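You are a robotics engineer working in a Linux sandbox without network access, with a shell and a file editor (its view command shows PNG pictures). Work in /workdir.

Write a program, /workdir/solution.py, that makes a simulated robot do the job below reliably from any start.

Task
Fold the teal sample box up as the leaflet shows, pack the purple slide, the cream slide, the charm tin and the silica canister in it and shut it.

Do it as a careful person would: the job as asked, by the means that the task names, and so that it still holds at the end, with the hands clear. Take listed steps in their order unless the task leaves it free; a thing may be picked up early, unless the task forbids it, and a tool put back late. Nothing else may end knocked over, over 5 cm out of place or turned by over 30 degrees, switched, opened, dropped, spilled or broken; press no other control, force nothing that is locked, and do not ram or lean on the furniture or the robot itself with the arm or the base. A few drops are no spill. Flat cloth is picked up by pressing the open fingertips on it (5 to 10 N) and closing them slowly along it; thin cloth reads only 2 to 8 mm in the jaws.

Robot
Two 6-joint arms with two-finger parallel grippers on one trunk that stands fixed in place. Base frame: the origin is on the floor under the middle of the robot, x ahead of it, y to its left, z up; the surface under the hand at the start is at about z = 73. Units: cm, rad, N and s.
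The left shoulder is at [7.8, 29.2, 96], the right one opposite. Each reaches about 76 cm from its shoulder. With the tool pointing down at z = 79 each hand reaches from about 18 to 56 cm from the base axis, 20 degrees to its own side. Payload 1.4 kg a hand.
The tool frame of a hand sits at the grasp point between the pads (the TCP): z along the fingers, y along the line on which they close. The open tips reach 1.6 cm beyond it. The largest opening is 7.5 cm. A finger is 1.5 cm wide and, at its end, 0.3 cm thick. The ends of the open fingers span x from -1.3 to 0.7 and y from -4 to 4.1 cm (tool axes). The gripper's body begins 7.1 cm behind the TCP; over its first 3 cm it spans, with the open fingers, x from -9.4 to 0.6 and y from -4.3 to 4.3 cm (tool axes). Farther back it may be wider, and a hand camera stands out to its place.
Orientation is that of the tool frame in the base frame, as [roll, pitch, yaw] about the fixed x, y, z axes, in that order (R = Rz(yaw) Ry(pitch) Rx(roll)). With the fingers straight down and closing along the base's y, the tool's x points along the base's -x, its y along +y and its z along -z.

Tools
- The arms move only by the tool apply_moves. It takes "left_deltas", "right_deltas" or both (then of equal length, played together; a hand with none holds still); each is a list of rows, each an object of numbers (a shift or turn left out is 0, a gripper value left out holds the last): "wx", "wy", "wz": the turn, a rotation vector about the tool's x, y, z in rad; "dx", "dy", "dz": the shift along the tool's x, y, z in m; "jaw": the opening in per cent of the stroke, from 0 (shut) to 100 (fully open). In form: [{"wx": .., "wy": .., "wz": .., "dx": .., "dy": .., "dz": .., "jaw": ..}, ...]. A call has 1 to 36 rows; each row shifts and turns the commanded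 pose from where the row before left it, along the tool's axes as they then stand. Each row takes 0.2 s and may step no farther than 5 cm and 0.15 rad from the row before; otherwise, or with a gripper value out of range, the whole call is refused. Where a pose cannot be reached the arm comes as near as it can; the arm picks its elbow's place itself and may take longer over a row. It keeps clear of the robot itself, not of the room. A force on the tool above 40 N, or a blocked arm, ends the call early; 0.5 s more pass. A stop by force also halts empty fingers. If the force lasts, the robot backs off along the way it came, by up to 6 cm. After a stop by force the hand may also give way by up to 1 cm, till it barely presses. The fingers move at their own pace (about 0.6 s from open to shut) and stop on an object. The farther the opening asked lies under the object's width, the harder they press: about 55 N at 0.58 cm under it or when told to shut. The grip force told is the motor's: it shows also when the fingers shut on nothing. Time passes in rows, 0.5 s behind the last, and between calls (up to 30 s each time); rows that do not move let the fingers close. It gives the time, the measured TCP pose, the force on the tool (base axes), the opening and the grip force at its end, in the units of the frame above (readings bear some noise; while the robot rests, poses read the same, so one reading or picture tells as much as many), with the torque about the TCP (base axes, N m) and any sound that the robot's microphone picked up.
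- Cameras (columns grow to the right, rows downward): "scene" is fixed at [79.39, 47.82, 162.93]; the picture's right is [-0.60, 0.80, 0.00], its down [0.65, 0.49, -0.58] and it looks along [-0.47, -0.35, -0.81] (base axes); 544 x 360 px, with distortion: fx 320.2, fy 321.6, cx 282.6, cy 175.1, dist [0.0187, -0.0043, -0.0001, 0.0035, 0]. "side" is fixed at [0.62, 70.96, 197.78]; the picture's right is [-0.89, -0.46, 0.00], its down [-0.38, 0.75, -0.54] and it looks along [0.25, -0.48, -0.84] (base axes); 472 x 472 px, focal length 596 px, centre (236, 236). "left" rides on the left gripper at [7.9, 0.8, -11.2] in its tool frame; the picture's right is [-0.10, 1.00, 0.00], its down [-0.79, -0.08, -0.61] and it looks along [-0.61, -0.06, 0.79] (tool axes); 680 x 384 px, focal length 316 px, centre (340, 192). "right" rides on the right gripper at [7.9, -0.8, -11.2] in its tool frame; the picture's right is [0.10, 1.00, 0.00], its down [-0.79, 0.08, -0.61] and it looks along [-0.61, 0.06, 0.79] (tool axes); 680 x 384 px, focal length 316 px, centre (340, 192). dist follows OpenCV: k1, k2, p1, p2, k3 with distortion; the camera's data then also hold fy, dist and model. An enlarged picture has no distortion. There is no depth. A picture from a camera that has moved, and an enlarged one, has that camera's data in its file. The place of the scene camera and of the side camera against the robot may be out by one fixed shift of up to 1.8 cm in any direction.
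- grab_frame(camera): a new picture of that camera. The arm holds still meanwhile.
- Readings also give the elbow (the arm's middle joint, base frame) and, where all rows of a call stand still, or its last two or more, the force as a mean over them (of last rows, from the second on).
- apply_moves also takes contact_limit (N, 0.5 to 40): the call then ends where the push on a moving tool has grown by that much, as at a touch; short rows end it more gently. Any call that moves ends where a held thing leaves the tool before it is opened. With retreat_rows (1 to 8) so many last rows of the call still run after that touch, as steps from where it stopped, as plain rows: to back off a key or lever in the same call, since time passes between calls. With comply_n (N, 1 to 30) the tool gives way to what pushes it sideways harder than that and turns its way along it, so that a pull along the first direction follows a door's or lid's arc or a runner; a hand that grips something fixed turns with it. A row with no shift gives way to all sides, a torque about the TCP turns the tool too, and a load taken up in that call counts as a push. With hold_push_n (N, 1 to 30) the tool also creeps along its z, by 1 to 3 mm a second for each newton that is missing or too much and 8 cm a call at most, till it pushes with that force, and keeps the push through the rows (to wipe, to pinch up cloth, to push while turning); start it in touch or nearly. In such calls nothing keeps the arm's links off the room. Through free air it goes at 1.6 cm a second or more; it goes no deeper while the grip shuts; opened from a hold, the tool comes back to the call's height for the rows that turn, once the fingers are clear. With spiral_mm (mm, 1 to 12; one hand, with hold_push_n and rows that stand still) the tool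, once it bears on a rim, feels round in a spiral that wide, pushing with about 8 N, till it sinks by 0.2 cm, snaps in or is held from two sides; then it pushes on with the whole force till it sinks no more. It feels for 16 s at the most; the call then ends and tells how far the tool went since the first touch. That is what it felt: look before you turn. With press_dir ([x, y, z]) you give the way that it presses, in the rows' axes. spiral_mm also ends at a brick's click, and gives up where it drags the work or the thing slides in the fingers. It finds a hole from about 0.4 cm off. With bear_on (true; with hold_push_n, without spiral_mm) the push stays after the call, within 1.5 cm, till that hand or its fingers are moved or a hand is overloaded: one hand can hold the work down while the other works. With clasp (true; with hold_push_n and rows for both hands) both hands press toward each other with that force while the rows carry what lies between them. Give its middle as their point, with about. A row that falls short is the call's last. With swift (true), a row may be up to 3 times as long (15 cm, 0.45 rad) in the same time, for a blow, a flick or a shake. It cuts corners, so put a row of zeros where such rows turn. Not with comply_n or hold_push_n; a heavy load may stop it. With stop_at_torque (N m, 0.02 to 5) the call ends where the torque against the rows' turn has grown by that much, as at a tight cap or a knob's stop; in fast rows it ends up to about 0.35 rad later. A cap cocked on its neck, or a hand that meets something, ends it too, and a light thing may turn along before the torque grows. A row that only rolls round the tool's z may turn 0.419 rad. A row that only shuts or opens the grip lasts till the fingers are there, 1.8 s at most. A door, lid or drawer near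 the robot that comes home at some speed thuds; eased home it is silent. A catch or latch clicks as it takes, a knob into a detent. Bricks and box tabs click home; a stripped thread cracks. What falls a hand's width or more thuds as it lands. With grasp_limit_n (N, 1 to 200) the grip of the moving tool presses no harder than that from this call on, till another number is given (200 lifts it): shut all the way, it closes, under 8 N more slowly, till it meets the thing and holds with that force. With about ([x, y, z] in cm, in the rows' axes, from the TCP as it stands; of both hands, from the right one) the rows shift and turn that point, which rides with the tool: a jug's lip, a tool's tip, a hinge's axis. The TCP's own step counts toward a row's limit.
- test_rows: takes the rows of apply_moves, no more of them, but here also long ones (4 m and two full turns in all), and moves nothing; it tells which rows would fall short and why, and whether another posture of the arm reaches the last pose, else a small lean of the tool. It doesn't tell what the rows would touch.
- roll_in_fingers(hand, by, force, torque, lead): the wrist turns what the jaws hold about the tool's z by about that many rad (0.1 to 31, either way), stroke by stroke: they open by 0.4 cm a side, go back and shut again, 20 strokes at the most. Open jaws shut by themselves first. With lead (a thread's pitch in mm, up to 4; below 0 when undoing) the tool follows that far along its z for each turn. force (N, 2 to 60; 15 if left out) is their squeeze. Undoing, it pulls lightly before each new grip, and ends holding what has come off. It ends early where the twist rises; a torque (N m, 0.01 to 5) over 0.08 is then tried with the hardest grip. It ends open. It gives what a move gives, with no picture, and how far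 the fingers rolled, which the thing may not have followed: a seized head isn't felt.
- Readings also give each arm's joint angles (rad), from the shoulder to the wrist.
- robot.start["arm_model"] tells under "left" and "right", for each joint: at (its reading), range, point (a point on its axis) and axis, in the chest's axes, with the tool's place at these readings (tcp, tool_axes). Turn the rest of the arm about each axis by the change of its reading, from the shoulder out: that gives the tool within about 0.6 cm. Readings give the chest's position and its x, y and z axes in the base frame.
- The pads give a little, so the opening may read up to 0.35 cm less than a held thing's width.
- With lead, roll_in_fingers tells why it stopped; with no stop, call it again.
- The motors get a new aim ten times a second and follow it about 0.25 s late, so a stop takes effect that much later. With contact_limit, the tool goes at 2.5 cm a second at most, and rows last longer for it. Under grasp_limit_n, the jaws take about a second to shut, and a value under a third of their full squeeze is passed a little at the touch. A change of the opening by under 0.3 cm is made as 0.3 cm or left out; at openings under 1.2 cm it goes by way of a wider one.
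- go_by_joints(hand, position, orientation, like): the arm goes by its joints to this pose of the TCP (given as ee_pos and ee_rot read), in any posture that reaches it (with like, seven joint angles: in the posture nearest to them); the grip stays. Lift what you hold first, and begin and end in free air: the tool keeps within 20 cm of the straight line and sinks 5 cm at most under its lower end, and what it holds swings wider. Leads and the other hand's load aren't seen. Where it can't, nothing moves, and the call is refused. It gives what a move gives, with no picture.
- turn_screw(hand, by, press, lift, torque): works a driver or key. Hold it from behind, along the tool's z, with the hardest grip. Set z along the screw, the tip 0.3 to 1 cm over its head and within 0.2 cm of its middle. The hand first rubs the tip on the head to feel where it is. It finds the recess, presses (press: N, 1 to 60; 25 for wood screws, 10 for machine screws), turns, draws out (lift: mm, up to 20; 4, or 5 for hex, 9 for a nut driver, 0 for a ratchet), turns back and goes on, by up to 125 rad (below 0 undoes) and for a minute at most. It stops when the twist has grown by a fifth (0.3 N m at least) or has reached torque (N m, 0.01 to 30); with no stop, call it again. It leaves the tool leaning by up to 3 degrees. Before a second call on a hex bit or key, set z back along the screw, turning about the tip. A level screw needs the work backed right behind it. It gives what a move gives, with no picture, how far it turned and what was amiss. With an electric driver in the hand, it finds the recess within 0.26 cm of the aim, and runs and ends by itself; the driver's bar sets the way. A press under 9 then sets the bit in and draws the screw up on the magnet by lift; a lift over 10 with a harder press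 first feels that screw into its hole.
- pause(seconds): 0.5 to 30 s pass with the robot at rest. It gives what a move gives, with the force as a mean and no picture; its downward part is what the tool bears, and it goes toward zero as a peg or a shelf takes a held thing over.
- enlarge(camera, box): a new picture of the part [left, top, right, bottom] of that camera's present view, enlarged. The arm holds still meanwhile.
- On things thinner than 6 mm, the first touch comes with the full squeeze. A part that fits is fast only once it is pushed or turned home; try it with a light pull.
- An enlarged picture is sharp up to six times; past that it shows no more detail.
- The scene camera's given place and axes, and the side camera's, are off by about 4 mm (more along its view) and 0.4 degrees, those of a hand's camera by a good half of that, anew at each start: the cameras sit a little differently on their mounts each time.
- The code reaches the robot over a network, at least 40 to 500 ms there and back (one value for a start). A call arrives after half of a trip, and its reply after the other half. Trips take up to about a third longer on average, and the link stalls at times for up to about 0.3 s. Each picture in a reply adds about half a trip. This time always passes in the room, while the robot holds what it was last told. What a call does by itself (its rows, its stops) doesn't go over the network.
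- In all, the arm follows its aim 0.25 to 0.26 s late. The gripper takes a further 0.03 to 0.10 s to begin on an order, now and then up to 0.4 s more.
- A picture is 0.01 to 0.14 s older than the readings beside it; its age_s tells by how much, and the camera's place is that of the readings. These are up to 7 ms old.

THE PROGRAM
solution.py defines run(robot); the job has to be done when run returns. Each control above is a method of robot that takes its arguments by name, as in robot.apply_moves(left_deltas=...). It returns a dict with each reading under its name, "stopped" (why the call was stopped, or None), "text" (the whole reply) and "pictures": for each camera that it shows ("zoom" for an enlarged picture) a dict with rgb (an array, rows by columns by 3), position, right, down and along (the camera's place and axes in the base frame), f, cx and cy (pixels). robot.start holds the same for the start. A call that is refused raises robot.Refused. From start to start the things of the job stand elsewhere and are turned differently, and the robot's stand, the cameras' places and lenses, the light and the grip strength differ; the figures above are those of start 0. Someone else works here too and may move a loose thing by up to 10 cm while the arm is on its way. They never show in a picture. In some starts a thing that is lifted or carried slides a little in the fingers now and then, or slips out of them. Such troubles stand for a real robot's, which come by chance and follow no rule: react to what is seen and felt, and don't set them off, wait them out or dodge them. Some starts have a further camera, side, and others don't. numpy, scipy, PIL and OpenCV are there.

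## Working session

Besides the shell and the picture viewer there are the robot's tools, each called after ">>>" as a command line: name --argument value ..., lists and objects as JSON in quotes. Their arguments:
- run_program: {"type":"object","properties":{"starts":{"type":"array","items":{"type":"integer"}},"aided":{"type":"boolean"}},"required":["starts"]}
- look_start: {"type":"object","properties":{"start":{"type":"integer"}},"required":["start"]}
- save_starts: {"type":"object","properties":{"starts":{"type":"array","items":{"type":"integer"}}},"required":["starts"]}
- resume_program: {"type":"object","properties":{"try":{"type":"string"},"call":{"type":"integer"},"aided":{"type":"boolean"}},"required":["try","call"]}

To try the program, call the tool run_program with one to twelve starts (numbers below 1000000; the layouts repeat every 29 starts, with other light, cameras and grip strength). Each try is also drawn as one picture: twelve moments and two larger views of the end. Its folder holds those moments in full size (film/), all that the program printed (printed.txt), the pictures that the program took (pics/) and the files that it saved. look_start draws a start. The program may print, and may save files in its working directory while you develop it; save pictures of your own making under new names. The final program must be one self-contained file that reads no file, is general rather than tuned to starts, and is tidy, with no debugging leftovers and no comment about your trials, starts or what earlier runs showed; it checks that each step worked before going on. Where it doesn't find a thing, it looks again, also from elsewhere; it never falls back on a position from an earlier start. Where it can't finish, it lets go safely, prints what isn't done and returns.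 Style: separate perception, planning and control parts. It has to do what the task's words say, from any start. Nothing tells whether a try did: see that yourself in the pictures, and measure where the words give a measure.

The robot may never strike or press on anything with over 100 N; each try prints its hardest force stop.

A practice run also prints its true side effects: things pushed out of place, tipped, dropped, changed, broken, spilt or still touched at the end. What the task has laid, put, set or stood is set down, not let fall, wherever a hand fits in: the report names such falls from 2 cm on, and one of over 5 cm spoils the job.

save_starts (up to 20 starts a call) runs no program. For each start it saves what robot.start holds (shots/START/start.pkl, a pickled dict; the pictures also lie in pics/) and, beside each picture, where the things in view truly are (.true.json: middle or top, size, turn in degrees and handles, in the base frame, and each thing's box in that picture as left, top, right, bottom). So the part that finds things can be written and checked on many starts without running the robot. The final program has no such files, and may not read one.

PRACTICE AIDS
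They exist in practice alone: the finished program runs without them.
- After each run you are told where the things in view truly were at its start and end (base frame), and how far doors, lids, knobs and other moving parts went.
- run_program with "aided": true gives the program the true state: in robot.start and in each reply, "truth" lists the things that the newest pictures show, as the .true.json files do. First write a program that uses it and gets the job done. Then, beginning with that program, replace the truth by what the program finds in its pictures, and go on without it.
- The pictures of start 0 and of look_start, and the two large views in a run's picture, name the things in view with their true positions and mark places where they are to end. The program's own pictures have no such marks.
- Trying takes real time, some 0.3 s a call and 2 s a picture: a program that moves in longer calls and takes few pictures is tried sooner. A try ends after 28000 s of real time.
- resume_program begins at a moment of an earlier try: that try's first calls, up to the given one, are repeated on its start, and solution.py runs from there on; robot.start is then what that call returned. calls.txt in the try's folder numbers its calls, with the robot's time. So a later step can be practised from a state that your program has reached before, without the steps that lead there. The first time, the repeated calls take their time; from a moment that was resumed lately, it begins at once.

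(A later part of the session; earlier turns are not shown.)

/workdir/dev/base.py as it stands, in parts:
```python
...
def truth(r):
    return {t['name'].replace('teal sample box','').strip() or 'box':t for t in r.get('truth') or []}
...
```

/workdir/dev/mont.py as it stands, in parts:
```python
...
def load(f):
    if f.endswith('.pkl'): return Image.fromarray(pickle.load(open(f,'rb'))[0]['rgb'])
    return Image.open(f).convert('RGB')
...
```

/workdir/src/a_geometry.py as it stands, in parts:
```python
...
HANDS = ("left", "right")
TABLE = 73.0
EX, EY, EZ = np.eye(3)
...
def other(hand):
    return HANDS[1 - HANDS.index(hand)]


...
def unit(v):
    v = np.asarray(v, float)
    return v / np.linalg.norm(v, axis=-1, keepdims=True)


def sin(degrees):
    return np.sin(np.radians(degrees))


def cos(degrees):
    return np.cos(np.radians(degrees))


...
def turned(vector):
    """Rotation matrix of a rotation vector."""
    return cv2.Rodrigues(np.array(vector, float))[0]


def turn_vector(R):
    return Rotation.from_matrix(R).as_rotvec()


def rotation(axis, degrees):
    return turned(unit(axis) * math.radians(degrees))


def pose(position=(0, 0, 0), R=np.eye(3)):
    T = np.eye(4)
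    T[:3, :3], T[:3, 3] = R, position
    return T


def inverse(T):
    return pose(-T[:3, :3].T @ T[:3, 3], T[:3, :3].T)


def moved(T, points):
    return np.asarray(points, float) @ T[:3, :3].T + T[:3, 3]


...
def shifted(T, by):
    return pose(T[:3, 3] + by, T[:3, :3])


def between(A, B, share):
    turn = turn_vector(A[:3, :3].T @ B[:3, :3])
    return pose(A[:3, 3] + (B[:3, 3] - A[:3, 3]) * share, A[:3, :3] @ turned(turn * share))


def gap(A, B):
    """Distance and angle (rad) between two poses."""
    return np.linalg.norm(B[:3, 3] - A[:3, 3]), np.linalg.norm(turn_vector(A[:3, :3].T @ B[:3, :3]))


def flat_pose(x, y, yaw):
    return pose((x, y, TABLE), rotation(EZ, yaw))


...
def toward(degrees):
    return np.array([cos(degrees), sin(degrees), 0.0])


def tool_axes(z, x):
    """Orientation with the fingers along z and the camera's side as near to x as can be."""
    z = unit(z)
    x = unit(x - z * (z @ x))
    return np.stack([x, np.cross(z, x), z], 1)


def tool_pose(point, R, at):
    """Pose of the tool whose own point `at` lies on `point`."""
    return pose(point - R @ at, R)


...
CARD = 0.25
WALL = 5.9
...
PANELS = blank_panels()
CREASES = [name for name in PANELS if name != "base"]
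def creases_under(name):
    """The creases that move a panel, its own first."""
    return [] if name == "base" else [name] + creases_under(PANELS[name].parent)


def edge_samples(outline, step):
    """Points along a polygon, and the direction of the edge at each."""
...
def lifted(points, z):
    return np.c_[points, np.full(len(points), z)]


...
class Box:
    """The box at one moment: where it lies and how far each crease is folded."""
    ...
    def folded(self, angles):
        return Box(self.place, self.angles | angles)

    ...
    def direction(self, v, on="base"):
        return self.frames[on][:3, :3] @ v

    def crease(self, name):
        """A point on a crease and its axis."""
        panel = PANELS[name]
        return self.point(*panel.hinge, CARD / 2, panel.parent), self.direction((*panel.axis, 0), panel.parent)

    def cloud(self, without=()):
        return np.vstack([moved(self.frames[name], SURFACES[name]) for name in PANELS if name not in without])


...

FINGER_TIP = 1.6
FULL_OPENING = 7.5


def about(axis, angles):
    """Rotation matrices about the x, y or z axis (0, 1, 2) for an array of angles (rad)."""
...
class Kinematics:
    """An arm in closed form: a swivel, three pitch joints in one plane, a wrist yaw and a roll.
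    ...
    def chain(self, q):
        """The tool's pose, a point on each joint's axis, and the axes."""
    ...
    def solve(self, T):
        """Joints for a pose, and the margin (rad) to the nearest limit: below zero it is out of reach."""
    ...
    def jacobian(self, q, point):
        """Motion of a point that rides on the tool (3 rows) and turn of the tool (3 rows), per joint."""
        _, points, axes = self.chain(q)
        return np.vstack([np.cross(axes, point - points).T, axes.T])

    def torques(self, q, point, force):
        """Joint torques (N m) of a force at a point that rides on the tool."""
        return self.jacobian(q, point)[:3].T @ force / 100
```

View /workdir/start0/pics/000_scene.png

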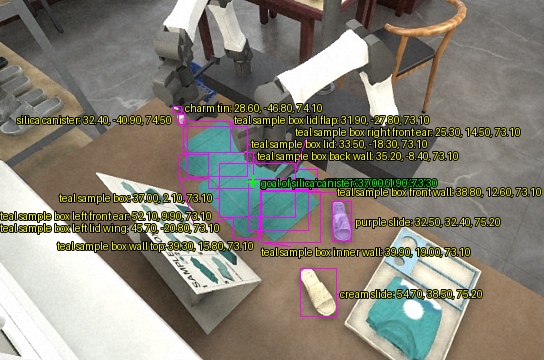

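```bash
cd /workdir && cat tmp/gd.py; cat dev/x7.py; python3 - <<'E'
exec(open('src/a_geometry.py').read())
import pickle
np.set_printoptions(precision=2,suppress=True,linewidth=200)
st=pickle.load(open('shots/4/start.pkl','rb'))
print(st.keys())
for h in HANDS:
    K=Kinematics(st,h); print(h,K.foot,K.shoulder,K.lengths,np.degrees(K.low),np.degrees(K.high)); print(K.flange)
    T=pose(st[h+'_ee_pos'],Rotation.from_euler('xyz',st[h+'_ee_rot']).as_matrix())
    q,m=K.solve(T); print(np.degrees(q),m, st[h+'_joint angles'])
    m=st['arm_model'][h]; used=[0,1,3,4,5,6]
    print(np.sign((K.chain(q)[2]*np.array(m['axis'])[used]).sum(1)))
print({k:(v if k!='rgb' else v.shape) for k,v in st['pictures']['left'].items()})
E
ls runs/016_start4 runs/016_start4/*/ | head -40; head -5 runs/016_start4/calls.txt
```

```text
exec(open('/workdir/src/a_geometry.py').read())
import pickle,re,collections
np.set_printoptions(precision=2,suppress=True,linewidth=200)
st=pickle.load(open(f'shots/4/start.pkl','rb'));K={h:Kinematics(st,h) for h in HANDS}
D=pickle.load(open('runs/022_start4/guard.pkl','rb'))
print(collections.Counter((k,tuple(sorted({re.search(r'row \d: (.*?);',v).group(1) for v in r.values()}))) for k,P,r in D))
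from scipy.optimize import minimize,differential_evolution
def segs(h,q,L):
    T,P,A=K[h].chain(q); t=np.linspace(0,1,9)[:,None]
    return [P[2]+(P[3]-P[2])*t,P[3]+(P[4]-P[3])*t,P[4]+A[5]*L*t]
B=[(list(P)[0],list(P.values())[0][1],any('body' in v for v in r.values())) for k,P,r in D if k=='body' and all('body' in v for v in r.values())]
S={L:np.array([np.array(segs(h,q,L)) for h,q,b in B]) for L in(6,8,10,12,14,17)}; y=np.array([b for _,_,b in B]); print(y.mean(),len(y))
for L,P in S.items():
    def c(x):
        d=np.hypot(np.maximum(P[...,0]-x[0],0),np.maximum(P[...,2]-x[1],0)).min(2)-x[2:]; return d.min(1)
    r=differential_evolution(lambda x:np.maximum(0,np.where(y,1,-1)*c(x)+.1).sum(),[(10,22),(74,92),(2,9),(2,9),(2,9)],seed=0,tol=1e-4); print('body',L,r.x,round(r.fun,1),((c(r.x)<0)!=y).sum())
A=[(P,bool(r)) for k,P,r in D if k=='arms' and all('other' in v for v in r.values())]; y=np.array([b for _,b in A]); print(y.mean(),len(y))
for L in(6,8,10,12,14,17):
    M=np.array([[[np.linalg.norm(a[:,None]-b[None],axis=2).min() for b in segs('right',P['right'][1],L)] for a in segs('left',P['left'][1],L)] for P,_ in A])
    c=lambda x:(M-x[:,None]-x[None]).min((1,2))
    r=differential_evolution(lambda x:np.maximum(0,np.where(y,1,-1)*c(x)+.1).sum(),[(2,10)]*3,seed=0,tol=1e-4); e=c(r.x); print('arms',L,r.x,round(r.fun,1),((e<0)!=y).sum(),'worst blocked',np.sort(e[y])[-6:],'worst free',np.sort(e[~y])[:4])
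import pickle
def rowof(P,Q):
    D=inverse(P)@Q; return dict(zip(('dx','dy','dz','wx','wy','wz'),map(float,(*D[:3,3]/100,*turn_vector(D[:3,:3])))))
def run(robot):
    st=robot.start; K={h:Kinematics(st,h) for h in HANDS}; rng=np.random.default_rng(0)
    cur={h:pose(st[h+'_ee_pos'],Rotation.from_euler('xyz',st[h+'_ee_rot']).as_matrix()) for h in HANDS}
    home={h:pose((33,45*s,88),tool_axes(-EZ,-EX)) for h,s in zip(HANDS,(1,-1))}
    robot.apply_moves(**{h+'_deltas':[rowof(between(cur[h],home[h],i/20),between(cur[h],home[h],(i+1)/20)) for i in range(20)] for h in HANDS})
    def sample(h,x,y):
        s=1 if h=='left' else -1
        while True:
            p=np.array([rng.uniform(*x),rng.uniform(*y)*s,rng.uniform(74,84)]); z=unit([rng.uniform(-.6,.8),-s*rng.uniform(-.5,1),-1])
            T=pose(p,tool_axes(z,toward(rng.uniform(0,360)))); q,m=K[h].solve(T)
            if m>0.08 and gap(T,home[h])[1]<2.0: return T,q
    out=[]
    for i in range(250):
        h=HANDS[i%2]; T,q=sample(h,(19,30),(-12,45))
        r=robot.test_rows(**{h+'_deltas':[rowof(home[h],T)]}); out.append(('body',{h:(T,q)},{k:v for k,v in r.items() if 'short' in k}))
    for i in range(450):
        P={h:sample(h,(28,52),(-8,12)) for h in HANDS}
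        r=robot.test_rows(**{h+'_deltas':[rowof(home[h],P[h][0])]+[{'dx':0.0}] for h in HANDS}); out.append(('arms',P,{k:v for k,v in r.items() if 'short' in k}))
    pickle.dump(out,open('guard.pkl','wb'))
dict_keys(['stopped', 'text', 'time_s', 'left_ee_pos', 'left_ee_rot', 'left_ft_force', 'left_wrist_torque', 'left_gripper_width', 'left_grasp_force', 'left_joint angles', 'left_elbow', 'right_ee_pos', 'right_ee_rot', 'right_ft_force', 'right_wrist_torque', 'right_gripper_width', 'right_grasp_force', 'right_joint angles', 'right_elbow', 'chest position', 'chest axes', 'pictures', 'arm_model'])
left [ 6.02 29.98  0.  ] [ 2.   -0.   96.01] [26.4  25.23  7.4 ] [-173.01 -178.01  -11.74  -74.26  -88.   -103.96] [147.99  27.99 161.26 101.74  88.   132.04]
[[-0.   -0.    1.   16.63]
 [-0.24  0.97  0.   -1.07]
 [-0.97 -0.24 -0.   -4.28]
 [ 0.    0.    0.    1.  ]]
[-14.02 -78.88  87.29  81.08  -0.09  -0.02] 0.36045022962563134 [0.246, 0.194, 0.0, 1.763, 1.175, 1.571, 0.244]
[-1.  1.  1.  1.  1. -1.]
right [  6.   -30.02   0.  ] [ 2.    0.   96.01] [26.4  25.22  7.4 ] [-148.02 -178.01  -11.75  -74.25  -88.   -161.04] [172.98  27.99 161.25 101.75  88.    74.96]
[[-0.    0.    1.   16.64]
 [ 0.68  0.73  0.    3.  ]
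 [-0.73  0.68 -0.   -3.22]
 [ 0.    0.    0.    1.  ]]
[ 43.02 -74.51  66.13  98.31   0.23  -0.  ] 0.060020978369022426 [0.75, 0.271, 0.0, 1.395, 1.477, 1.567, 0.75]
[ 1.  1.  1.  1. -1.  1.]
{'position': array([ 24.74,  22.87, 105.35]), 'right': array([ 0.1,  1. , -0. ]), 'down': array([ 0.78, -0.07,  0.62]), 'along': array([ 0.62, -0.06, -0.78]), 'f': 316.5, 'cx': 340.0, 'cy': 192.0, 'age_s': 0.047, 'rgb': (384, 680, 3)}
runs/016_start4:
a1.pkl
a2.pkl
calls.txt
film
film.png
log.pkl
pics
printed.txt
solution.py

runs/016_start4/film/:
00_0s.png
01_6s.png
02_6s.png
03_6s.png
04_12s.png
05_17s.png
06_17s.png
07_23s.png
08_28s.png
09_31s.png
10_31s.png
11_33s.png

runs/016_start4/pics/:
000_left.json
000_left.png
000_right.json
000_right.png
000_scene.json
000_scene.png
000_side.json
000_side.png
004_scene.json
004_scene.png
025_right.json
025_right.png
026_scene.json
026_scene.png
1 2.6 s apply_moves
2 6.4 s apply_moves
3 6.4 s grab_frame
4 9.3 s apply_moves
5 12.0 s apply_moves
```

```bash
cd /workdir && python3 - <<'E'
s=open('src/a_geometry.py').read()
s=s.replace('''    def cloud(self, without=()):''','''    def fold_axes(self, name):
        """A point on a crease, its axis, the way the unfolded panel points, and the parent's inner normal."""
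        point, axis = self.crease(name)
        up = self.direction(EZ, PANELS[name].parent)
        return point, axis, np.cross(up, axis), up

    def cloud(self, without=()):''')
s=s.replace('''FINGER_TIP = 1.6
FULL_OPENING = 7.5
''','''FINGER_TIP = 1.6
FULL_OPENING = 7.5
MOTOR_GIVE = 1 / np.array([80, 80, 80, 10, 10, 10])  # rad per N m, seen in the readings
LINK_GIVE = np.radians([0, 0.05, 0.1, 0.6, 0.6, 0.3])  # rad per N m, hidden from the readings
''')
i=s.index('    def torques(self')
s=s[:i]+'''    def torques(self, q, at, force):
        """Joint torques (N m) of a force at a point given in the tool's frame."""
        T, points, axes = self.chain(q)
        point = (T[..., :3, :3] @ np.asarray(at, float)[..., None])[..., 0] + T[..., :3, 3]
        moments = np.cross(point[..., None, :] - points, np.asarray(force, float)[..., None, :])
        return (moments * axes).sum(-1) / 100

    def sag(self, q):
        """How far the gripper's weight bends the links."""
        return LINK_GIVE * self.torques(q, (-4.4, 0, -10), -9 * EZ)
'''
open('src/a_geometry.py','w').write(s)
E
cat > src/b_perception.py <<'E'


# ======================================================================================================
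# Perception: pictures
# ======================================================================================================

def sampled(image, pixels):
    u, v = np.moveaxis(pixels.astype(np.float32), -1, 0)
    return cv2.remap(image, u, v, cv2.INTER_LINEAR, borderMode=cv2.BORDER_REPLICATE)


class View:
    """A picture freed of distortion, its camera (axes: right, down, along) and the arms' readings."""

    def __init__(self, camera, picture, joints, openings):
        self.camera, self.joints, self.openings = camera, dict(joints), dict(openings)
        self.rgb, self.focal = picture["rgb"], picture["f"]
        self.centre = np.array([picture["cx"], picture["cy"]]) - 0.5
        if "dist" in picture:
            lens, ideal = (np.array([[self.focal, 0, self.centre[0]], [0, fy, self.centre[1]], [0, 0, 1]])
                           for fy in (picture["fy"], self.focal))
            self.rgb = cv2.undistort(self.rgb, lens, np.array(picture["dist"], float), None, ideal)
        axes = Rotation.from_matrix(np.stack([picture[key] for key in ("right", "down", "along")], 1))
        self.told = self.pose = pose(picture["position"], axes.as_matrix())
        self.size = np.array(self.rgb.shape[1::-1])
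        red, green, blue = np.moveaxis(cv2.GaussianBlur(self.rgb.astype(np.float32), (0, 0), 0.7), -1, 0)
        self.teal = np.minimum(green, 1.15 * blue) - red
        self.hidden = self.blank_mask()

    def blank_mask(self):
        return np.zeros(self.rgb.shape[:2], np.uint8)

    def local(self, points):
        return moved(inverse(self.pose), points)

    def pixels(self, points):
        local = self.local(points)
        return local[..., :2] / np.maximum(local[..., 2:], 0.5) * self.focal + self.centre

    def shows(self, points, border=4):
        pixels = self.pixels(points)
        return (self.local(points)[..., 2] > 3) & ((pixels > border) & (pixels < self.size - 1 - border)).all(-1)

    def on_level(self, pixels, z):
        """Where the rays through these pixels meet a level plane."""
        slopes = (np.asarray(pixels, float) - self.centre) / self.focal
        rays = slopes @ self.pose[:3, :2].T + self.pose[:3, 2]
        return self.pose[:3, 3] + rays * (z - self.pose[2, 3]) / rays[..., 2:]

    def paint(self, mask, corners, value=1):
        """Fills a polygon in space, as far as it lies before the camera."""
        local, kept = self.local(corners), []
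        for a, b in zip(local, np.roll(local, -1, 0)):
            if a[2] >= 1:
                kept.append(a)
            if (a[2] >= 1) != (b[2] >= 1):
                kept.append(a + (b - a) * (1 - a[2]) / (b[2] - a[2]))
        if len(kept) > 2:
            kept = np.array(kept)
            pixels = kept[:, :2] / kept[:, 2:] * self.focal + self.centre
            cv2.fillPoly(mask, [np.round(pixels * 8).astype(np.int32)], value, cv2.LINE_8, 3)

    def hide(self, points):
        """Marks the hull of these points as hiding what lies behind."""
        points = points[self.local(points)[:, 2] > 0.7]
        if len(points) > 2:
            cv2.fillConvexPoly(self.hidden, cv2.convexHull(self.pixels(points).astype(np.int32)), 1)


def finger_corners(opening, side):
    return np.array([(x, side * (opening / 2 + y), z) for x, y, z in (
        (0.4, -0.1, 1.7), (-1.3, -0.1, 1.7), (0.4, 0.4, 1.7), (-1.3, 0.4, 1.7), (0.6, -0.1, -7),
        (0.6, 2.7, -6), (0.6, 2.7, -8), (-9, 2.7, -7), (-9, -0.1, -7))])


PALM_CORNERS = np.array(list(itertools.product((0.8, -9.4), (-5.5, 5.5), (-6.6, -10))), float)
BALL = unit([p for p in itertools.product((-1, 0, 1), repeat=3) if any(p)])


def hide_arms(view, belief):
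    view.hidden[:] = 0
    for hand, arm in belief.arms.items():
        tool, joints, _ = arm.chain(belief.actual(hand, view.joints[hand]))
        for side in (1, -1):
            view.hide(moved(tool, finger_corners(view.openings[hand], side)))
        view.hide(moved(tool, PALM_CORNERS))
        if hand != view.camera:
            links = [*joints[1:5], moved(tool, (-4.4, 0, -10)), moved(tool, (8.5, 0, -12.5))]
            for a, b, radius in zip(links, links[1:], (6, 6, 5.5, 5.5, 4)):
                view.hide(np.vstack([a + radius * BALL, b + radius * BALL]))
    view.hidden = cv2.dilate(view.hidden, np.ones((7, 7), np.uint8))


# ======================================================================================================
# Perception: the edges of the box
# ======================================================================================================

def rim_samples():
    rims = [edge_samples(panel.outline, 0.5) for panel in PANELS.values()]
    owners = np.concatenate([np.full(len(points), i) for i, (points, _) in enumerate(rims)])
    return *map(np.vstack, zip(*rims)), owners


RIM_POINTS, RIM_DIRECTIONS, RIM_OWNERS = rim_samples()
MOVED_BY = np.array([[crease in creases_under(name) for crease in CREASES] for name in PANELS])


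@dataclass
class Edges:
    """Points of the box's outline in a picture, with their panels and their outward normals (pixels)."""
    points: np.ndarray
    owners: np.ndarray
    normals: np.ndarray


def outline(view, box):
    mask = view.blank_mask()
    points, along, outward = np.zeros((3, len(RIM_POINTS), 3))
    for i, (name, panel) in enumerate(PANELS.items()):
        frame, own = box.frames[name], RIM_OWNERS == i
        face = CARD if moved(inverse(frame), view.pose[:3, 3])[2] > CARD / 2 else 0
        view.paint(mask, moved(frame, lifted(panel.outline, face)))
        points[own] = moved(frame, lifted(RIM_POINTS[own], face))
        along[own] = RIM_DIRECTIONS[own] @ frame[:3, :2].T
        outward[own] = np.cross(along[own], frame[:3, 2])
    pixels = view.pixels(points)
    normals = unit((view.pixels(points + 0.05 * along) - pixels)[:, ::-1] * (1, -1) + 1e-9)
    normals *= np.sign(((view.pixels(points + 0.05 * outward) - pixels) * normals).sum(1))[:, None]
    across = sampled(mask, pixels[:, None] + normals[:, None] * np.array([-2.5, 2, 3.5, 5])[:, None])
    kept = view.shows(points) & (across[:, 0] > 0) & ~across[:, 1:].any(1)
    kept &= sampled(view.hidden, pixels[None])[0] == 0
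    return Edges(points[kept], RIM_OWNERS[kept], normals[kept])


def edge_offsets(view, edges, reach):
    """How far out (pixels) the step from teal to something else lies at each point, and if there is one."""
    steps = np.arange(-reach - 3, reach + 3.01, 0.5)
    pixels = view.pixels(edges.points)[:, None] + edges.normals[:, None] * steps[:, None]
    teal, hidden = sampled(view.teal, pixels), sampled(view.hidden, pixels) > 0
    inner, outer, steps = teal[:, :-8], teal[:, 8:], steps[4:-4]
    drop = np.where((inner > 12) & (outer < 0.5 * inner) & ~hidden[:, 8:], teal[:, 2:-6] - teal[:, 6:-2], 0)
    best = np.argmax(drop * (1 - 0.5 * abs(steps) / reach), 1).clip(1, len(steps) - 2)
    a, b, c = (drop[np.arange(len(best)), best + k] for k in (-1, 0, 1))
    return steps[best] + 0.5 * np.clip(0.5 * (a - c) / np.minimum(a - 2 * b + c, -1e-6), -1, 1), b > 8


# ======================================================================================================
# Perception: one Kalman filter for the errors of arms and cameras and for the state of the box
# ======================================================================================================

PLAY = np.radians([0.12, 0.15, 0.15, 0.3, 0.3, 0.3])
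PLAY_RANGE = 0.8


class Belief:
    """Holds each joint's fixed offset and its changing play, the cameras' mounts, and the box."""

    def __init__(self, start):
        self.arms = {hand: Kinematics(start, hand) for hand in HANDS}
        spreads = {"place": (50, 50, 90), "creases": [0.3] * len(CREASES)}
        for hand in HANDS:
            spreads[hand, "offset"] = np.radians([1.2, 1.5, 1.7, 2.2, 2, 2])
            spreads[hand, "play"] = PLAY
            spreads[hand, "mount"] = [0.2] * 3 + [0.005] * 3
        for camera in ("scene", "side"):
            spreads[camera, "mount"] = [1.0] * 3 + [0.008] * 3
        ends = np.cumsum([len(spread) for spread in spreads.values()])
        self.slots = {key: slice(end - len(spreads[key]), end) for key, end in zip(spreads, ends)}
        self.mean = np.zeros(ends[-1])
        self.cov = np.diag(np.concatenate(list(spreads.values())) ** 2)
        self.last_joints = {hand: np.zeros(6) for hand in HANDS}

    def __getitem__(self, key):
        return self.mean[self.slots[key]]

    @property
    def box(self):
        return Box(flat_pose(*self["place"]), dict(zip(CREASES, self["creases"])))

    def nearness(self, hand, joints):
        """How much of the play that was seen last still holds at these joints."""
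        distance = np.linalg.norm(joints - self.last_joints[hand], axis=-1, keepdims=True)
        return np.exp(-(distance / PLAY_RANGE) ** 2)

    def joint_errors(self, hand, joints):
        return self[hand, "offset"] + self[hand, "play"] * self.nearness(hand, joints) + self.arms[hand].sag(joints)

    def actual(self, hand, joints):
        return joints + self.joint_errors(hand, joints)

    def forget(self, index, spread, value=None):
        """Sets entries anew, with no tie to what was known."""
        index = np.atleast_1d(np.arange(len(self.mean))[index])
        self.cov[index] = self.cov[:, index] = 0
        self.cov[index, index] = np.square(spread)
        if value is not None:
            self.mean[index] = value

    def expect(self, angles, spread):
        for name, angle in angles.items():
            self.forget(self.slots["creases"].start + CREASES.index(name), spread, angle)

    def loosen(self, key, spread):
        slot = self.slots[key]
        self.cov[slot, slot] += np.diag(np.square(spread))

    def carry_play(self, hand, joints):
        slot, kept = self.slots[hand, "play"], self.nearness(hand, joints)[0]
        self.mean[slot] *= kept
        self.cov[slot] *= kept
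        self.cov[:, slot] *= kept
        self.loosen((hand, "play"), PLAY * math.sqrt(1.05 - kept ** 2))
        self.last_joints[hand] = joints

    def locate(self, view):
        """Sets the view's camera pose; returns how it shifts and turns with each entry of the state."""
        name, slopes = view.camera, np.zeros((6, len(self.mean)))
        mount = self[name, "mount"]
        view.pose = view.told @ pose(mount[:3], turned(mount[3:]))
        if name in HANDS:
            arm, joints = self.arms[name], self.actual(name, view.joints[name])
            view.pose = arm.tool(joints) @ inverse(arm.tool(view.joints[name])) @ view.pose
            for part in ("offset", "play"):
                slopes[:, self.slots[name, part]] = arm.jacobian(joints, view.pose[:3, 3])
        slopes[:, self.slots[name, "mount"]] = np.kron(np.eye(2), view.pose[:3, :3])
        return slopes

    def edge_slopes(self, view, box, edges, camera_slopes):
        """How each edge point moves along its normal with each entry of the state."""
        local, points = view.local(edges.points), edges.points
        depthwise = -(edges.normals * local[:, :2]).sum(1) / local[:, 2]
        gradient = (np.c_[edges.normals, depthwise] * view.focal / local[:, 2:]) @ view.pose[:3, :3].T
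        slopes = -np.c_[gradient, np.cross(points - view.pose[:3, 3], gradient)] @ camera_slopes

        def turning(point, axis):
            return np.radians(np.cross(points - point, gradient) @ axis)

        slopes[:, self.slots["place"]] = np.c_[gradient[:, :2], turning(box.place[:3, 3], EZ)]
        folds = np.stack([turning(*box.crease(name)) for name in CREASES], 1)
        slopes[:, self.slots["creases"]] = folds * MOVED_BY[edges.owners]
        return slopes

    def fit(self, views, guess, reaches):
        """Iterated update from a first guess; returns mean, covariance and the share of edges that fit."""
        prior, root = self.mean, np.linalg.cholesky(self.cov + 1e-12 * np.eye(len(self.mean)))
        whitened = np.linalg.solve(root, guess - prior)
        information, share = np.eye(len(prior)), 0.0
        for reach in reaches:
            self.mean = prior + root @ whitened
            box, slopes, offsets, total = self.box, [], [], 0
            for view in views:
                camera_slopes = self.locate(view)
                edges = outline(view, box)
                if len(edges.points):
                    offset, found = edge_offsets(view, edges, reach)
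                    slopes.append(self.edge_slopes(view, box, edges, camera_slopes)[found] @ root)
                    offsets.append(offset[found])
                    total += len(offset)
            if not total:
                break
            slopes, offsets, step = np.vstack(slopes), np.concatenate(offsets), 0 * whitened
            for scale in max(0.5, reach / 5) * np.array([2, 2, 1, 1, 1, 1]):
                weights = 1 / (12 * (scale ** 2 + (offsets - slopes @ step) ** 2))
                information = slopes.T @ (slopes * weights[:, None]) + np.eye(len(prior))
                step = np.linalg.solve(information, slopes.T @ (weights * offsets) - whitened)
            whitened = whitened + step
            share = (abs(offsets - slopes @ step) < 1.2).sum() / total
        self.mean = prior
        return prior + root @ whitened, root @ np.linalg.solve(information, root.T), share

    def update(self, view):
        if view.camera in HANDS:
            self.carry_play(view.camera, view.joints[view.camera])
        self.locate(view)
        hide_arms(view, self)
        mean, cov, share = self.fit([view], self.mean, (30, 20, 12, 8, 5, 3, 3))
        if share > 0.6:
            self.mean, self.cov = mean, cov
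        self.locate(view)
        return share
E
cat > src/c_planning.py <<'E'


# ======================================================================================================
# Planning: strokes of a hand, and how well they fit
# ======================================================================================================

NO_PUSH = np.zeros(3)
FULL_GRIP = 200


@dataclass
class Aim:
    """A waypoint: the tool's true pose, and the force that it is to exert there with its point `at`."""
    pose: np.ndarray
    opening: float
    box: Box = None  # the shape of the box by then
    push: np.ndarray = (0, 0, 0)
    at: np.ndarray = (0, 0, FINGER_TIP)
    pace: float = 1.0  # cm a row on the way there
    wait: int = 0  # still rows once there
    grip: float = FULL_GRIP


@dataclass
class Stroke:
    """The waypoints of one hand from free air to free air; its fingers may touch the named panels."""
    hand: str
    aims: list
    touches: tuple = ()
    merit: float = 0.0
    joints: np.ndarray = None


def commanded_joints(belief, hand, aims):
    """The joint commands that bring the soft, miscalibrated arm to the aims, and their least margin."""
    arm = belief.arms[hand]
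    joints, margin = arm.solve(np.array([aim.pose for aim in aims]))
    torques = arm.torques(joints, [aim.at for aim in aims], [aim.push for aim in aims])
    joints = joints - belief.joint_errors(hand, joints - belief[hand, "offset"]) + torques * (MOTOR_GIVE + LINK_GIVE)
    if margin.min() < 0:
        return joints, margin.min()
    if abs(np.diff(joints, axis=0)).max(initial=0) > 1.6:
        return joints, -1
    return joints, arm.solve(arm.tool(joints))[1].min()


def finger_distance(points, opening):
    """Lower bound of the distance from points in the tool's frame to the wedge-shaped fingers."""
    x, y, back = points[:, 0], abs(points[:, 1]) - opening / 2, FINGER_TIP - points[:, 2]
    return np.max([-y, (y - 0.3 - 0.32 * back) * 0.95, x - 0.7, (-1.3 - 0.93 * back - x) * 0.73, -back, back - 9], 0)


def body_distance(points):
    def to_block(centre, half):
        return np.linalg.norm(np.maximum(abs(points - centre) - half, 0), axis=1)

    return np.minimum(to_block((-4.4, 0, -13.1), (5, 4.5, 6)), to_block((5, 0, -13), (5.5, 2.4, 2.6)))


BODY_CORNERS = np.array([*itertools.product((0.6, -9.4), (-4.5, 4.5), (-7.1, -19)),
                         *itertools.product((10.5,), (-2.4, 2.4), (-10.4, -15.6))])


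def clearance(stroke, obstacles):
    """Least room (cm) between the hand and all that it is not to touch."""
    room = 9.0
    for aim in stroke.aims:
        to_tool = inverse(aim.pose)
        others = moved(to_tool, np.vstack([aim.box.cloud(without=stroke.touches), obstacles]))
        everything = np.vstack([others, moved(to_tool, aim.box.cloud())])
        room = min(room, finger_distance(others, aim.opening).min() + 0.8, body_distance(everything).min() - 0.3,
                   moved(aim.pose, BODY_CORNERS)[:, 2].min() - TABLE - 0.5)
    return room


LINK_RADII = np.repeat([6.4, 6.4, 3.5], 5)


def link_points(arm, joints):
    """Points along the forearm, the wrist and the hand."""
    _, points, axes = arm.chain(joints)
    ends = np.concatenate([points[:, 2:5], points[:, 4:5] + 14 * axes[:, 5:]], 1)
    shares = np.linspace(0, 1, 5)[:, None]
    return (ends[:, :3, None] + np.diff(ends, axis=1)[:, :, None] * shares).reshape(len(joints), -1, 3)


def trunk_room(arm, joints):
    points = link_points(arm, joints)
    return (np.hypot(np.maximum(points[..., 0] - 18, 0), np.maximum(points[..., 2] - 87, 0)) - LINK_RADII * 0.8).min()


def arm_room(belief, first, second):
    a, b = (link_points(belief.arms[stroke.hand], stroke.joints).reshape(-1, len(LINK_RADII), 1, 3)
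            for stroke in (first, second))
    distances = np.linalg.norm(a[:, None] - b.swapaxes(1, 2), axis=-1)
    return (distances - LINK_RADII - LINK_RADII[:, None]).min()


def comfort(room, enough):
    """Zero where there is room enough, falling to -1 where there is none."""
    return -max(0.0, 1 - room / enough) ** 2


def ranked(belief, strokes, obstacles, keep=40):
    """The strokes that can be made, best first."""
    reachable = []
    for stroke in strokes:
        stroke.joints, margin = commanded_joints(belief, stroke.hand, stroke.aims)
        if margin > 0.03:
            stroke.merit += comfort(margin, 0.2) + comfort(trunk_room(belief.arms[stroke.hand], stroke.joints), 3)
            reachable.append(stroke)
    clear = []
    for stroke in sorted(reachable, key=lambda stroke: -stroke.merit):
        room = clearance(stroke, obstacles)
        if room > 0:
            stroke.merit += comfort(room, 1.5)
            clear.append(stroke)
        if len(clear) == keep:
            break
    return sorted(clear, key=lambda stroke: -stroke.merit)


# ======================================================================================================
# Planning: the ways to fold
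# ======================================================================================================

def panel_width(name):
    panel = PANELS[name]
    return ((panel.outline - panel.hinge) @ np.array([-panel.axis[1], panel.axis[0]])).max()


def lowest_corner(R):
    """The tool's x of that corner of a fingertip which hangs lowest."""
    return 0.3 if R[2, 0] < 0 else -1.2


def leaning(up, out, axis, lean, flip):
    """Fingers down, closing across the crease, and leaning along it."""
    return rotation(out, lean) @ tool_axes(-up, flip * axis)


def lifting_strokes(box, name, places):
    """Raises a flat panel a little: one finger presses beside the crease, the other grips the free edge."""
    point, axis, out, up = box.fold_axes(name)
    span = min(panel_width(name), WALL) + 0.7
    for hand, along, lean, flip, swing in itertools.product(HANDS, places, (-28, -15, 15, 28), (1, -1), (42, 36)):
        R = leaning(up, out, axis, lean, flip)
        outer = np.sign(R[:, 1] @ out)
        foot = point + along * axis - 0.65 * out + CARD / 2 * up

        def aim(width, angle, opening, height=0.0, press=0, share=0.0, **more):
            tip = np.array([lowest_corner(R), -outer * width / 2, FINGER_TIP])
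            return Aim(tool_pose(foot + height * up, rotation(axis, angle) @ R, tip), opening,
                       box.folded({name: max(angle, 0)}), -press * up, tip + outer * share * width * EY, **more)

        wide = span + 0.9
        aims = [aim(wide, 0, wide, height=4), aim(wide, -2, wide, height=0.1),
                aim(wide, -2, wide, press=6, share=0.5), aim(wide, -2, wide, press=12, share=0.5),
                aim(wide, -2, wide, press=18, share=0.2, wait=2),
                aim(span, -2, 0, press=18, share=0.2, wait=10, grip=7),
                aim(span - 0.4, -2, 0, press=18, grip=7), aim(span - 0.4, 5, 0, press=18, pace=0.5, grip=7)]
        aims += [aim(span - 0.6, angle, 0, press=18, grip=7) for angle in (15, 25, swing)]
        aims += [aim(wide - 0.5, swing, wide, press=8, wait=2), aim(wide, swing - 6, wide, height=1.5),
                 aim(wide, swing - 20, wide, height=5, pace=2)]
        yield Stroke(hand, aims, (name, PANELS[name].parent, *children(name)), merit=(swing - 42) / 20)


def children(name):
    return [child for child in CREASES if name in creases_under(child)[1:]]


def rest_angle(folded_to):
    """Where a crease springs back to."""
    return max(0.0, min(0.6 * (folded_to - 15), 0.51 * folded_to))


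def sweeping_strokes(box, name, places, end):
    """Folds a raised panel over with the pad of the trailing finger, and eases it back."""
    point, axis, out, up = box.fold_axes(name)
    width, first = panel_width(name), box.angles[name]
    for hand, along, tilt, lean, flip in itertools.product(HANDS, places, (20, 10, 0), (-30, -15, 0, 15, 30), (1, -1)):
        R = rotation(axis, -tilt) @ leaning(up, out, axis, lean, flip)
        tip = np.array([lowest_corner(R), np.sign(R[:, 1] @ out) * FULL_OPENING / 2, FINGER_TIP])
        down = -up * cos(tilt) - out * sin(tilt)

        def aim(angle, aside=np.zeros(3), **more):
            radial, normal = out * cos(angle) + up * sin(angle), up * cos(angle) - out * sin(angle)
            if angle < 90 - tilt:
                depth = min(1.6, (width * sin(angle) - 0.1) / cos(tilt))
                offset = (width - 0.2) * radial + depth * down
            else:
                offset = (width - 1.6) * radial - CARD / 2 * normal
            return Aim(tool_pose(point + along * axis + offset + aside, R, tip), FULL_OPENING,
                       box.folded({name: angle}), at=tip, **more)

        back = rest_angle(end) - 8
        aims = [aim(first, 1.4 * out + 5 * up), aim(first, 1.4 * out)]
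        aims += [aim(angle, pace=0.6) for angle in np.linspace(first, end, 12)] + [aim(end, wait=2)]
        aims += [aim(angle) for angle in np.linspace(end, back, 6)[1:]] + [aim(back, 5 * up, pace=2)]
        yield Stroke(hand, aims, (name, PANELS[name].parent, *children(name)), merit=(tilt - 20) / 60)


def holding_strokes(box, hand, spots, press=20):
    """Pins the box down with both fingertips."""
    for (x, y), bearing, lean, flip in itertools.product(spots, range(0, 360, 30), (15, 30), (1, -1)):
        R = tool_axes(-EZ * cos(lean) - toward(bearing) * sin(lean), flip * toward(bearing))
        tip = np.array([lowest_corner(R), 0, FINGER_TIP])

        def aim(height, press=0, **more):
            return Aim(tool_pose(box.point(x, y, CARD + height), R, tip), 6, box, -press * EZ, tip, **more)

        yield Stroke(hand, [aim(8), aim(0.8, pace=2), aim(0, press / 3, pace=0.6), aim(0, press, wait=1)],
                     ("base", "front", "back", "lid"))
E
cat > src/d_control.py <<'E'


# ======================================================================================================
# Control
# ======================================================================================================

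MOST_ROWS = 36
TRAVEL_HEIGHT = TABLE + 14


def row_between(A, B):
    step = inverse(A) @ B
    values = (*step[:3, 3] / 100, *turn_vector(step[:3, :3]))
    return dict(zip(("dx", "dy", "dz", "wx", "wy", "wz"), map(float, values)))


class Stopped(Exception):
    """A move ended early."""


class Arms:
    """Turns aims into rows, and keeps track of what is commanded and what is read."""

    def __init__(self, robot, belief):
        self.robot, self.belief = robot, belief
        self.grips = dict.fromkeys(HANDS, FULL_GRIP)
        self.take(robot.start)
        self.commands = dict(self.poses)
        self.told_openings = dict(self.openings)

    def take(self, reading):
        self.reading = reading
        self.poses = {hand: pose(reading[hand + "_ee_pos"],
                                 Rotation.from_euler("xyz", reading[hand + "_ee_rot"]).as_matrix()) for hand in HANDS}
        self.joints = {hand: self.belief.arms[hand].solve(self.poses[hand])[0] for hand in HANDS}
        self.openings = {hand: reading[hand + "_gripper_width"] for hand in HANDS}

    def tool(self, hand):
        """Where the tool truly is."""
        return self.belief.arms[hand].tool(self.belief.actual(hand, self.joints[hand]))

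    def view(self, camera):
        picture = self.robot.grab_frame(camera=camera)["pictures"][camera]
        return View(camera, picture, self.joints, self.openings)

    def follow(self, hand, aims):
        poses = self.belief.arms[hand].tool(commanded_joints(self.belief, hand, aims)[0])
        for grip, legs in itertools.groupby(zip(aims, poses), lambda leg: leg[0].grip):
            path, last = [], self.commands[hand]
            for aim, goal in legs:
                distance, angle = gap(last, goal)
                count = math.ceil(max(distance / aim.pace, angle / min(0.14, 0.04 * aim.pace), 1))
                path += [(between(last, goal, (i + 1) / count), aim.opening) for i in range(count)]
                path += [(goal, aim.opening)] * aim.wait
                last = goal
            self.play(hand, path, grip)

    def play(self, hand, path, grip):
        for first in range(0, len(path), MOST_ROWS):
            rows = []
            for goal, opening in path[first:first + MOST_ROWS]:
                rows.append(row_between(self.commands[hand], goal))
                if abs(opening - self.told_openings[hand]) > 0.05:
                    rows[-1]["jaw"] = float(np.clip(100 * opening / FULL_OPENING, 0, 100))
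                    self.told_openings[hand] = opening
                self.commands[hand] = goal
            options = {} if grip == self.grips[hand] else {"grasp_limit_n": grip}
            self.grips[hand] = grip
            self.take(self.robot.apply_moves(**{hand + "_deltas": rows}, **options))
            if self.reading["stopped"] or "out of reach" in self.reading["text"]:
                self.commands[hand] = self.poses[hand]
                raise Stopped(self.reading["stopped"] or "out of reach")

    def route(self, hand, goal):
        """Free-air poses to a goal: up, across with the joints turning evenly, and down."""
        arm, start = self.belief.arms[hand], self.tool(hand)
        ends = []
        for end in (start, goal):
            rises = [shifted(end, max(0, height - end[2, 3]) * EZ) for height in TRAVEL_HEIGHT - np.arange(8)]
            ends.append(next((T for T in rises if arm.solve(T)[1] > 0.02), end))
        first, last = (arm.solve(end)[0] for end in ends)
        count = max(1, math.ceil(abs(last - first).max() / 0.3))
        return [*arm.tool(np.linspace(first, last, count + 1)), goal]

    def travel(self, hand, aim):
        aims = [Aim(T, aim.opening, pace=3.5, grip=aim.grip) for T in self.route(hand, aim.pose)]
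        self.follow(hand, aims[:-1] + [replace(aim, pace=2.5, wait=2)])

    def allows(self, paths):
        """Asks the robot whether the hands can take these poses, one hand after the other."""
        total = sum(len(path) for path in paths.values())
        rows, done = {}, 0
        for hand, path in paths.items():
            poses = [self.commands[hand], *path]
            moves = [row_between(a, b) for a, b in zip(poses, poses[1:])]
            rows[hand + "_deltas"] = [{"dx": 0.0}] * done + moves + [{"dx": 0.0}] * (total - done - len(moves))
            done += len(moves)
        reply = self.robot.test_rows(**rows)
        return not any("fall short" in key for key in reply)
E
cat > dev/dbg.py <<'E'


# ---------------------------------------------------------------- development only
import pickle, sys, time, os, traceback
np.set_printoptions(precision=2, suppress=True, linewidth=200)
TRUE_NAMES={'front':'front wall','top':'wall top','inner':'inner wall','back':'back wall','lid':'lid','flap':'lid flap','side+':'right side','side-':'left side','front ear+':'right front ear','front ear-':'left front ear','back ear+':'right back ear','back ear-':'left back ear','wing+':'right lid wing','wing-':'left lid wing'}
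def short(n): return ''.join(w[0] for w in n[:-1].split())+n[-1] if n[-1] in '+-' else n
def f1(v): return '['+' '.join(f'{x:.1f}' for x in v)+']'
def f2(v): return '['+' '.join(f'{x:.2f}' for x in v)+']'
class Spy:
    """wraps the robot: counts calls, keeps the truth, logs"""
    def __init__(s,robot,n=0):
        s.r=robot; s.start=robot.start; s.n=n; s.truth={}; s.fresh=set(); s.log=open('log.txt','w'); s.see(robot.start); s.Refused=robot.Refused; s.views=[]
    def see(s,r):
        if r.get('truth'):
            t={t['name'].replace('teal sample box','').strip() or 'box':t for t in r['truth']}; s.truth.update(t); s.fresh=set(t)
    def __getattr__(s,name):
        def call(**kw):
            r=getattr(s.r,name)(**kw); s.n+=1; s.see(r)
            if name=='test_rows': s.log.write(f"{s.n} test {[ (k,v[:150]) for k,v in r.items() if 'short' in k]}\n")
            elif name!='grab_frame' and name!='enlarge':
                snd=[l for l in r['text'].split('\n') if 'sound' in l.lower() or 'heard' in l.lower() or 'click' in l.lower()]
                s.log.write(f"{s.n} {name} {[k for k in kw]} {r['stopped']} {snd} {s.line()}\n")
                if snd or r['stopped']: print('   call',s.n,r['stopped'],snd)
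            s.log.flush(); return r
        return call
    def angles(s): return {k:s.truth[v]['now'] for k,v in TRUE_NAMES.items() if v in s.truth}
    def place(s): b=s.truth['box']; return [b['centre'][0],b['centre'][1],b['yaw']]
    def line(s):
        if 'box' not in s.truth: return ''
        b=s.truth['box']
        return f1(s.place())+(f" t{b['tilt']}" if b['tilt'] else '')+' '+' '.join(f"{short(k)}={a:.0f}"+('' if TRUE_NAMES[k] in s.fresh else '?') for k,a in s.angles().items() if abs(a)>0.5)
def cheat(belief,spy):
    belief.forget(belief.slots['place'],(.04,.04,.3),spy.place()); belief.expect(spy.angles(),0.5)
def drawn(view,box,k=1):
    im=cv2.resize(view.rgb,None,fx=k,fy=k,interpolation=cv2.INTER_CUBIC)
    for c in cv2.findContours(view.hidden,cv2.RETR_LIST,cv2.CHAIN_APPROX_SIMPLE)[0]: cv2.polylines(im,[c*k],True,(90,90,255),1)
    for n,p in PANELS.items():
        X=moved(box.frames[n],lifted(p.outline,CARD/2))
        for a,b in zip(X,np.roll(X,-1,0)):
            if view.local(a)[2]>2 and view.local(b)[2]>2:
                cv2.line(im,*[tuple(int(t) for t in np.round(((view.pixels(q)+.5)*k-.5)*8)) for q in(a,b)],(255,255,0),1,cv2.LINE_AA,3)
    return im
def save_png(name,im): cv2.imwrite(name,im[...,::-1])
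def dump_state(spy,belief,arms,name,extra=None):
    st={k:v for k,v in spy.start.items() if k!='pictures'}
    pickle.dump(dict(n=spy.n,start=st,mean=belief.mean,cov=belief.cov,last=belief.last_joints,cmd=arms.commands,told=arms.told_openings,grips=arms.grips,reading={k:v for k,v in arms.reading.items() if k!='pictures'},truth=spy.truth,extra=extra),open(f'ck_{name}.pkl','wb'))
    print(f'CK {name} call {spy.n}')
def load_state(robot,path):
    d=pickle.load(open(path,'rb')); spy=Spy(robot,d['n']); spy.start=d['start']; spy.truth=d['truth']|spy.truth
    belief=Belief(d['start']); belief.mean,belief.cov,belief.last_joints=d['mean'],d['cov'],d['last']
    arms=Arms(spy,belief); arms.take(d['reading']); arms.commands,arms.told_openings,arms.grips=d['cmd'],d['told'],d['grips']
    return spy,belief,arms,d['extra']
E
cat > tmp/t1.py <<'E'
for f in ('src/a_geometry.py','src/b_perception.py','src/c_planning.py','src/d_control.py','dev/dbg.py'): exec(open('/workdir/'+f).read())
st=pickle.load(open('shots/4/start.pkl','rb')); B=Belief(st); none=np.zeros((0,3))
def desc(s):
    T=s.aims[2].pose; return f"{s.hand} m={s.merit:.2f} p={f1(T[:3,3])} z={f2(T[:3,2])} x={f2(T[:3,0])}"
for cx in (38,40,42,44):
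  for yaw in (180,):
    box=Box(flat_pose(cx,0,yaw))
    for n in ('side+','side-','inner','flap','wing+','wing-'):
        t=time.time(); r=ranked(B,lifting_strokes(box,n,(-5,0,5) if n[:4]!='wing' else (0,)),none,6)
        r2=ranked(B,sweeping_strokes(box.folded({n:16}),n,(-5,0,5) if n[:4]!='wing' else (0,),168),none,6)
        print(cx,yaw,n,f'{time.time()-t:.1f}s |',desc(r[0]) if r else None,'|',desc(r2[0]) if r2 else None)
E
python3 tmp/t1.py
```

```text
38 180 side+ 1.7s | left m=-1.04 p=[24.2 5.7 75.0] z=[0.03 0.26 -0.97] x=[-0.01 0.97 0.26] | left m=-0.33 p=[25.6 -4.9 74.8] z=[-0.00 -0.26 -0.97] x=[0.00 0.97 -0.26]
38 180 side- 1.6s | left m=0.00 p=[51.8 5.5 74.7] z=[-0.03 -0.47 -0.88] x=[-0.02 0.88 -0.47] | left m=-0.33 p=[50.4 5.5 74.7] z=[-0.00 -0.50 -0.87] x=[0.00 0.87 -0.50]
38 180 inner 1.6s | left m=-0.18 p=[42.9 17.4 74.7] z=[0.26 -0.03 -0.97] x=[-0.97 -0.01 -0.26] | left m=0.00 p=[32.5 16.1 75.9] z=[0.50 -0.30 -0.81] x=[-0.87 -0.17 -0.47]
38 180 flap 1.5s | right m=0.00 p=[42.9 -30.6 74.8] z=[0.26 0.03 -0.97] x=[-0.97 0.01 -0.26] | right m=0.00 p=[41.8 -29.0 76.0] z=[0.00 0.34 -0.94] x=[-1.00 0.00 0.00]
38 180 wing+ 0.6s | right m=-0.24 p=[25.1 -22.3 75.1] z=[0.03 -0.47 -0.88] x=[-0.02 -0.88 0.47] | right m=-0.29 p=[26.8 -22.1 75.4] z=[0.17 0.26 -0.95] x=[0.04 -0.97 -0.25]
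38 180 wing- 0.6s | right m=0.00 p=[50.9 -22.7 75.0] z=[-0.03 -0.26 -0.97] x=[0.01 -0.97 0.26] | right m=-0.17 p=[49.2 -23.2 75.4] z=[-0.17 0.00 -0.98] x=[-0.00 -1.00 0.00]
40 180 side+ 1.6s | left m=-0.26 p=[26.2 5.1 74.7] z=[0.03 -0.26 -0.97] x=[0.01 0.97 -0.26] | left m=-0.19 p=[27.5 -4.9 75.4] z=[0.17 -0.26 -0.95] x=[0.04 0.97 -0.25]
40 180 side- 1.6s | left m=0.00 p=[53.8 5.5 74.7] z=[-0.03 -0.47 -0.88] x=[-0.02 0.88 -0.47] | left m=-0.33 p=[52.4 5.5 74.7] z=[-0.00 -0.50 -0.87] x=[0.00 0.87 -0.50]
40 180 inner 1.6s | left m=-0.18 p=[44.9 17.4 74.7] z=[0.26 -0.03 -0.97] x=[-0.97 -0.01 -0.26] | left m=0.00 p=[34.5 16.1 75.9] z=[0.50 -0.30 -0.81] x=[-0.87 -0.17 -0.47]
40 180 flap 1.1s | right m=0.00 p=[44.9 -30.6 74.8] z=[0.26 0.03 -0.97] x=[-0.97 0.01 -0.26] | right m=0.00 p=[43.8 -29.0 76.0] z=[0.00 0.34 -0.94] x=[-1.00 0.00 0.00]
40 180 wing+ 0.6s | right m=0.00 p=[27.1 -22.7 75.0] z=[0.03 -0.26 -0.97] x=[-0.01 -0.97 0.26] | left m=-0.17 p=[28.8 -21.5 75.3] z=[0.15 -0.50 -0.85] x=[0.09 0.87 -0.49]
40 180 wing- 0.6s | right m=0.00 p=[52.9 -22.7 75.0] z=[-0.03 -0.26 -0.97] x=[0.01 -0.97 0.26] | right m=-0.17 p=[51.2 -21.3 75.6] z=[-0.17 0.26 -0.95] x=[0.04 0.97 0.25]
42 180 side+ 1.6s | left m=0.00 p=[28.2 0.1 74.7] z=[0.03 -0.26 -0.97] x=[0.01 0.97 -0.26] | left m=-0.17 p=[29.5 -3.8 75.4] z=[0.17 -0.00 -0.98] x=[0.00 1.00 0.00]
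42 180 side- 1.5s | left m=-0.22 p=[55.8 4.7 75.1] z=[-0.03 -0.47 -0.88] x=[0.02 -0.88 0.47] | left m=-0.51 p=[54.4 4.8 75.2] z=[-0.00 -0.50 -0.87] x=[-0.00 -0.87 0.50]
42 180 inner 1.6s | left m=-0.18 p=[46.9 17.4 74.7] z=[0.26 -0.03 -0.97] x=[-0.97 -0.01 -0.26] | left m=0.00 p=[36.5 16.1 75.9] z=[0.50 -0.30 -0.81] x=[-0.87 -0.17 -0.47]
42 180 flap 1.6s | right m=0.00 p=[46.9 -30.6 74.8] z=[0.26 0.03 -0.97] x=[-0.97 0.01 -0.26] | right m=0.00 p=[45.8 -29.0 76.0] z=[0.00 0.34 -0.94] x=[-1.00 0.00 0.00]
42 180 wing+ 0.6s | right m=0.00 p=[29.1 -22.5 74.7] z=[0.03 0.47 -0.88] x=[0.02 -0.88 -0.47] | right m=-0.04 p=[30.6 -22.1 76.0] z=[0.33 0.26 -0.91] x=[0.09 -0.97 -0.24]
42 180 wing- 0.6s | right m=0.00 p=[54.9 -21.9 74.8] z=[-0.03 -0.26 -0.97] x=[-0.01 0.97 -0.26] | right m=-0.33 p=[53.1 -21.9 74.8] z=[-0.00 -0.26 -0.97] x=[0.00 0.97 -0.26]
44 180 side+ 1.5s | left m=0.00 p=[30.2 -4.5 74.7] z=[0.03 -0.47 -0.88] x=[0.02 0.88 -0.47] | left m=0.00 p=[31.4 -4.9 76.0] z=[0.33 -0.26 -0.91] x=[0.09 0.97 -0.24]
44 180 side- 1.5s | None | left m=-0.71 p=[56.4 4.8 75.2] z=[-0.00 -0.50 -0.87] x=[-0.00 -0.87 0.50]
44 180 inner 1.5s | left m=-0.18 p=[48.9 17.4 74.7] z=[0.26 -0.03 -0.97] x=[-0.97 -0.01 -0.26] | left m=0.00 p=[38.5 16.1 75.9] z=[0.50 -0.30 -0.81] x=[-0.87 -0.17 -0.47]
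44 180 flap 1.3s | right m=0.00 p=[48.9 -30.6 74.8] z=[0.26 0.03 -0.97] x=[-0.97 0.01 -0.26] | right m=0.00 p=[47.8 -29.0 76.0] z=[0.00 0.34 -0.94] x=[-1.00 0.00 0.00]
44 180 wing+ 0.4s | right m=0.00 p=[31.1 -22.5 74.7] z=[0.03 0.47 -0.88] x=[0.02 -0.88 -0.47] | left m=0.00 p=[32.6 -21.5 75.9] z=[0.30 -0.50 -0.81] x=[0.17 0.87 -0.47]
44 180 wing- 0.4s | right m=-0.01 p=[56.9 -22.5 74.7] z=[-0.03 0.47 -0.88] x=[-0.02 -0.88 -0.47] | right m=-0.33 p=[55.1 -20.8 74.8] z=[0.00 0.00 -1.00] x=[0.00 1.00 0.00]
```

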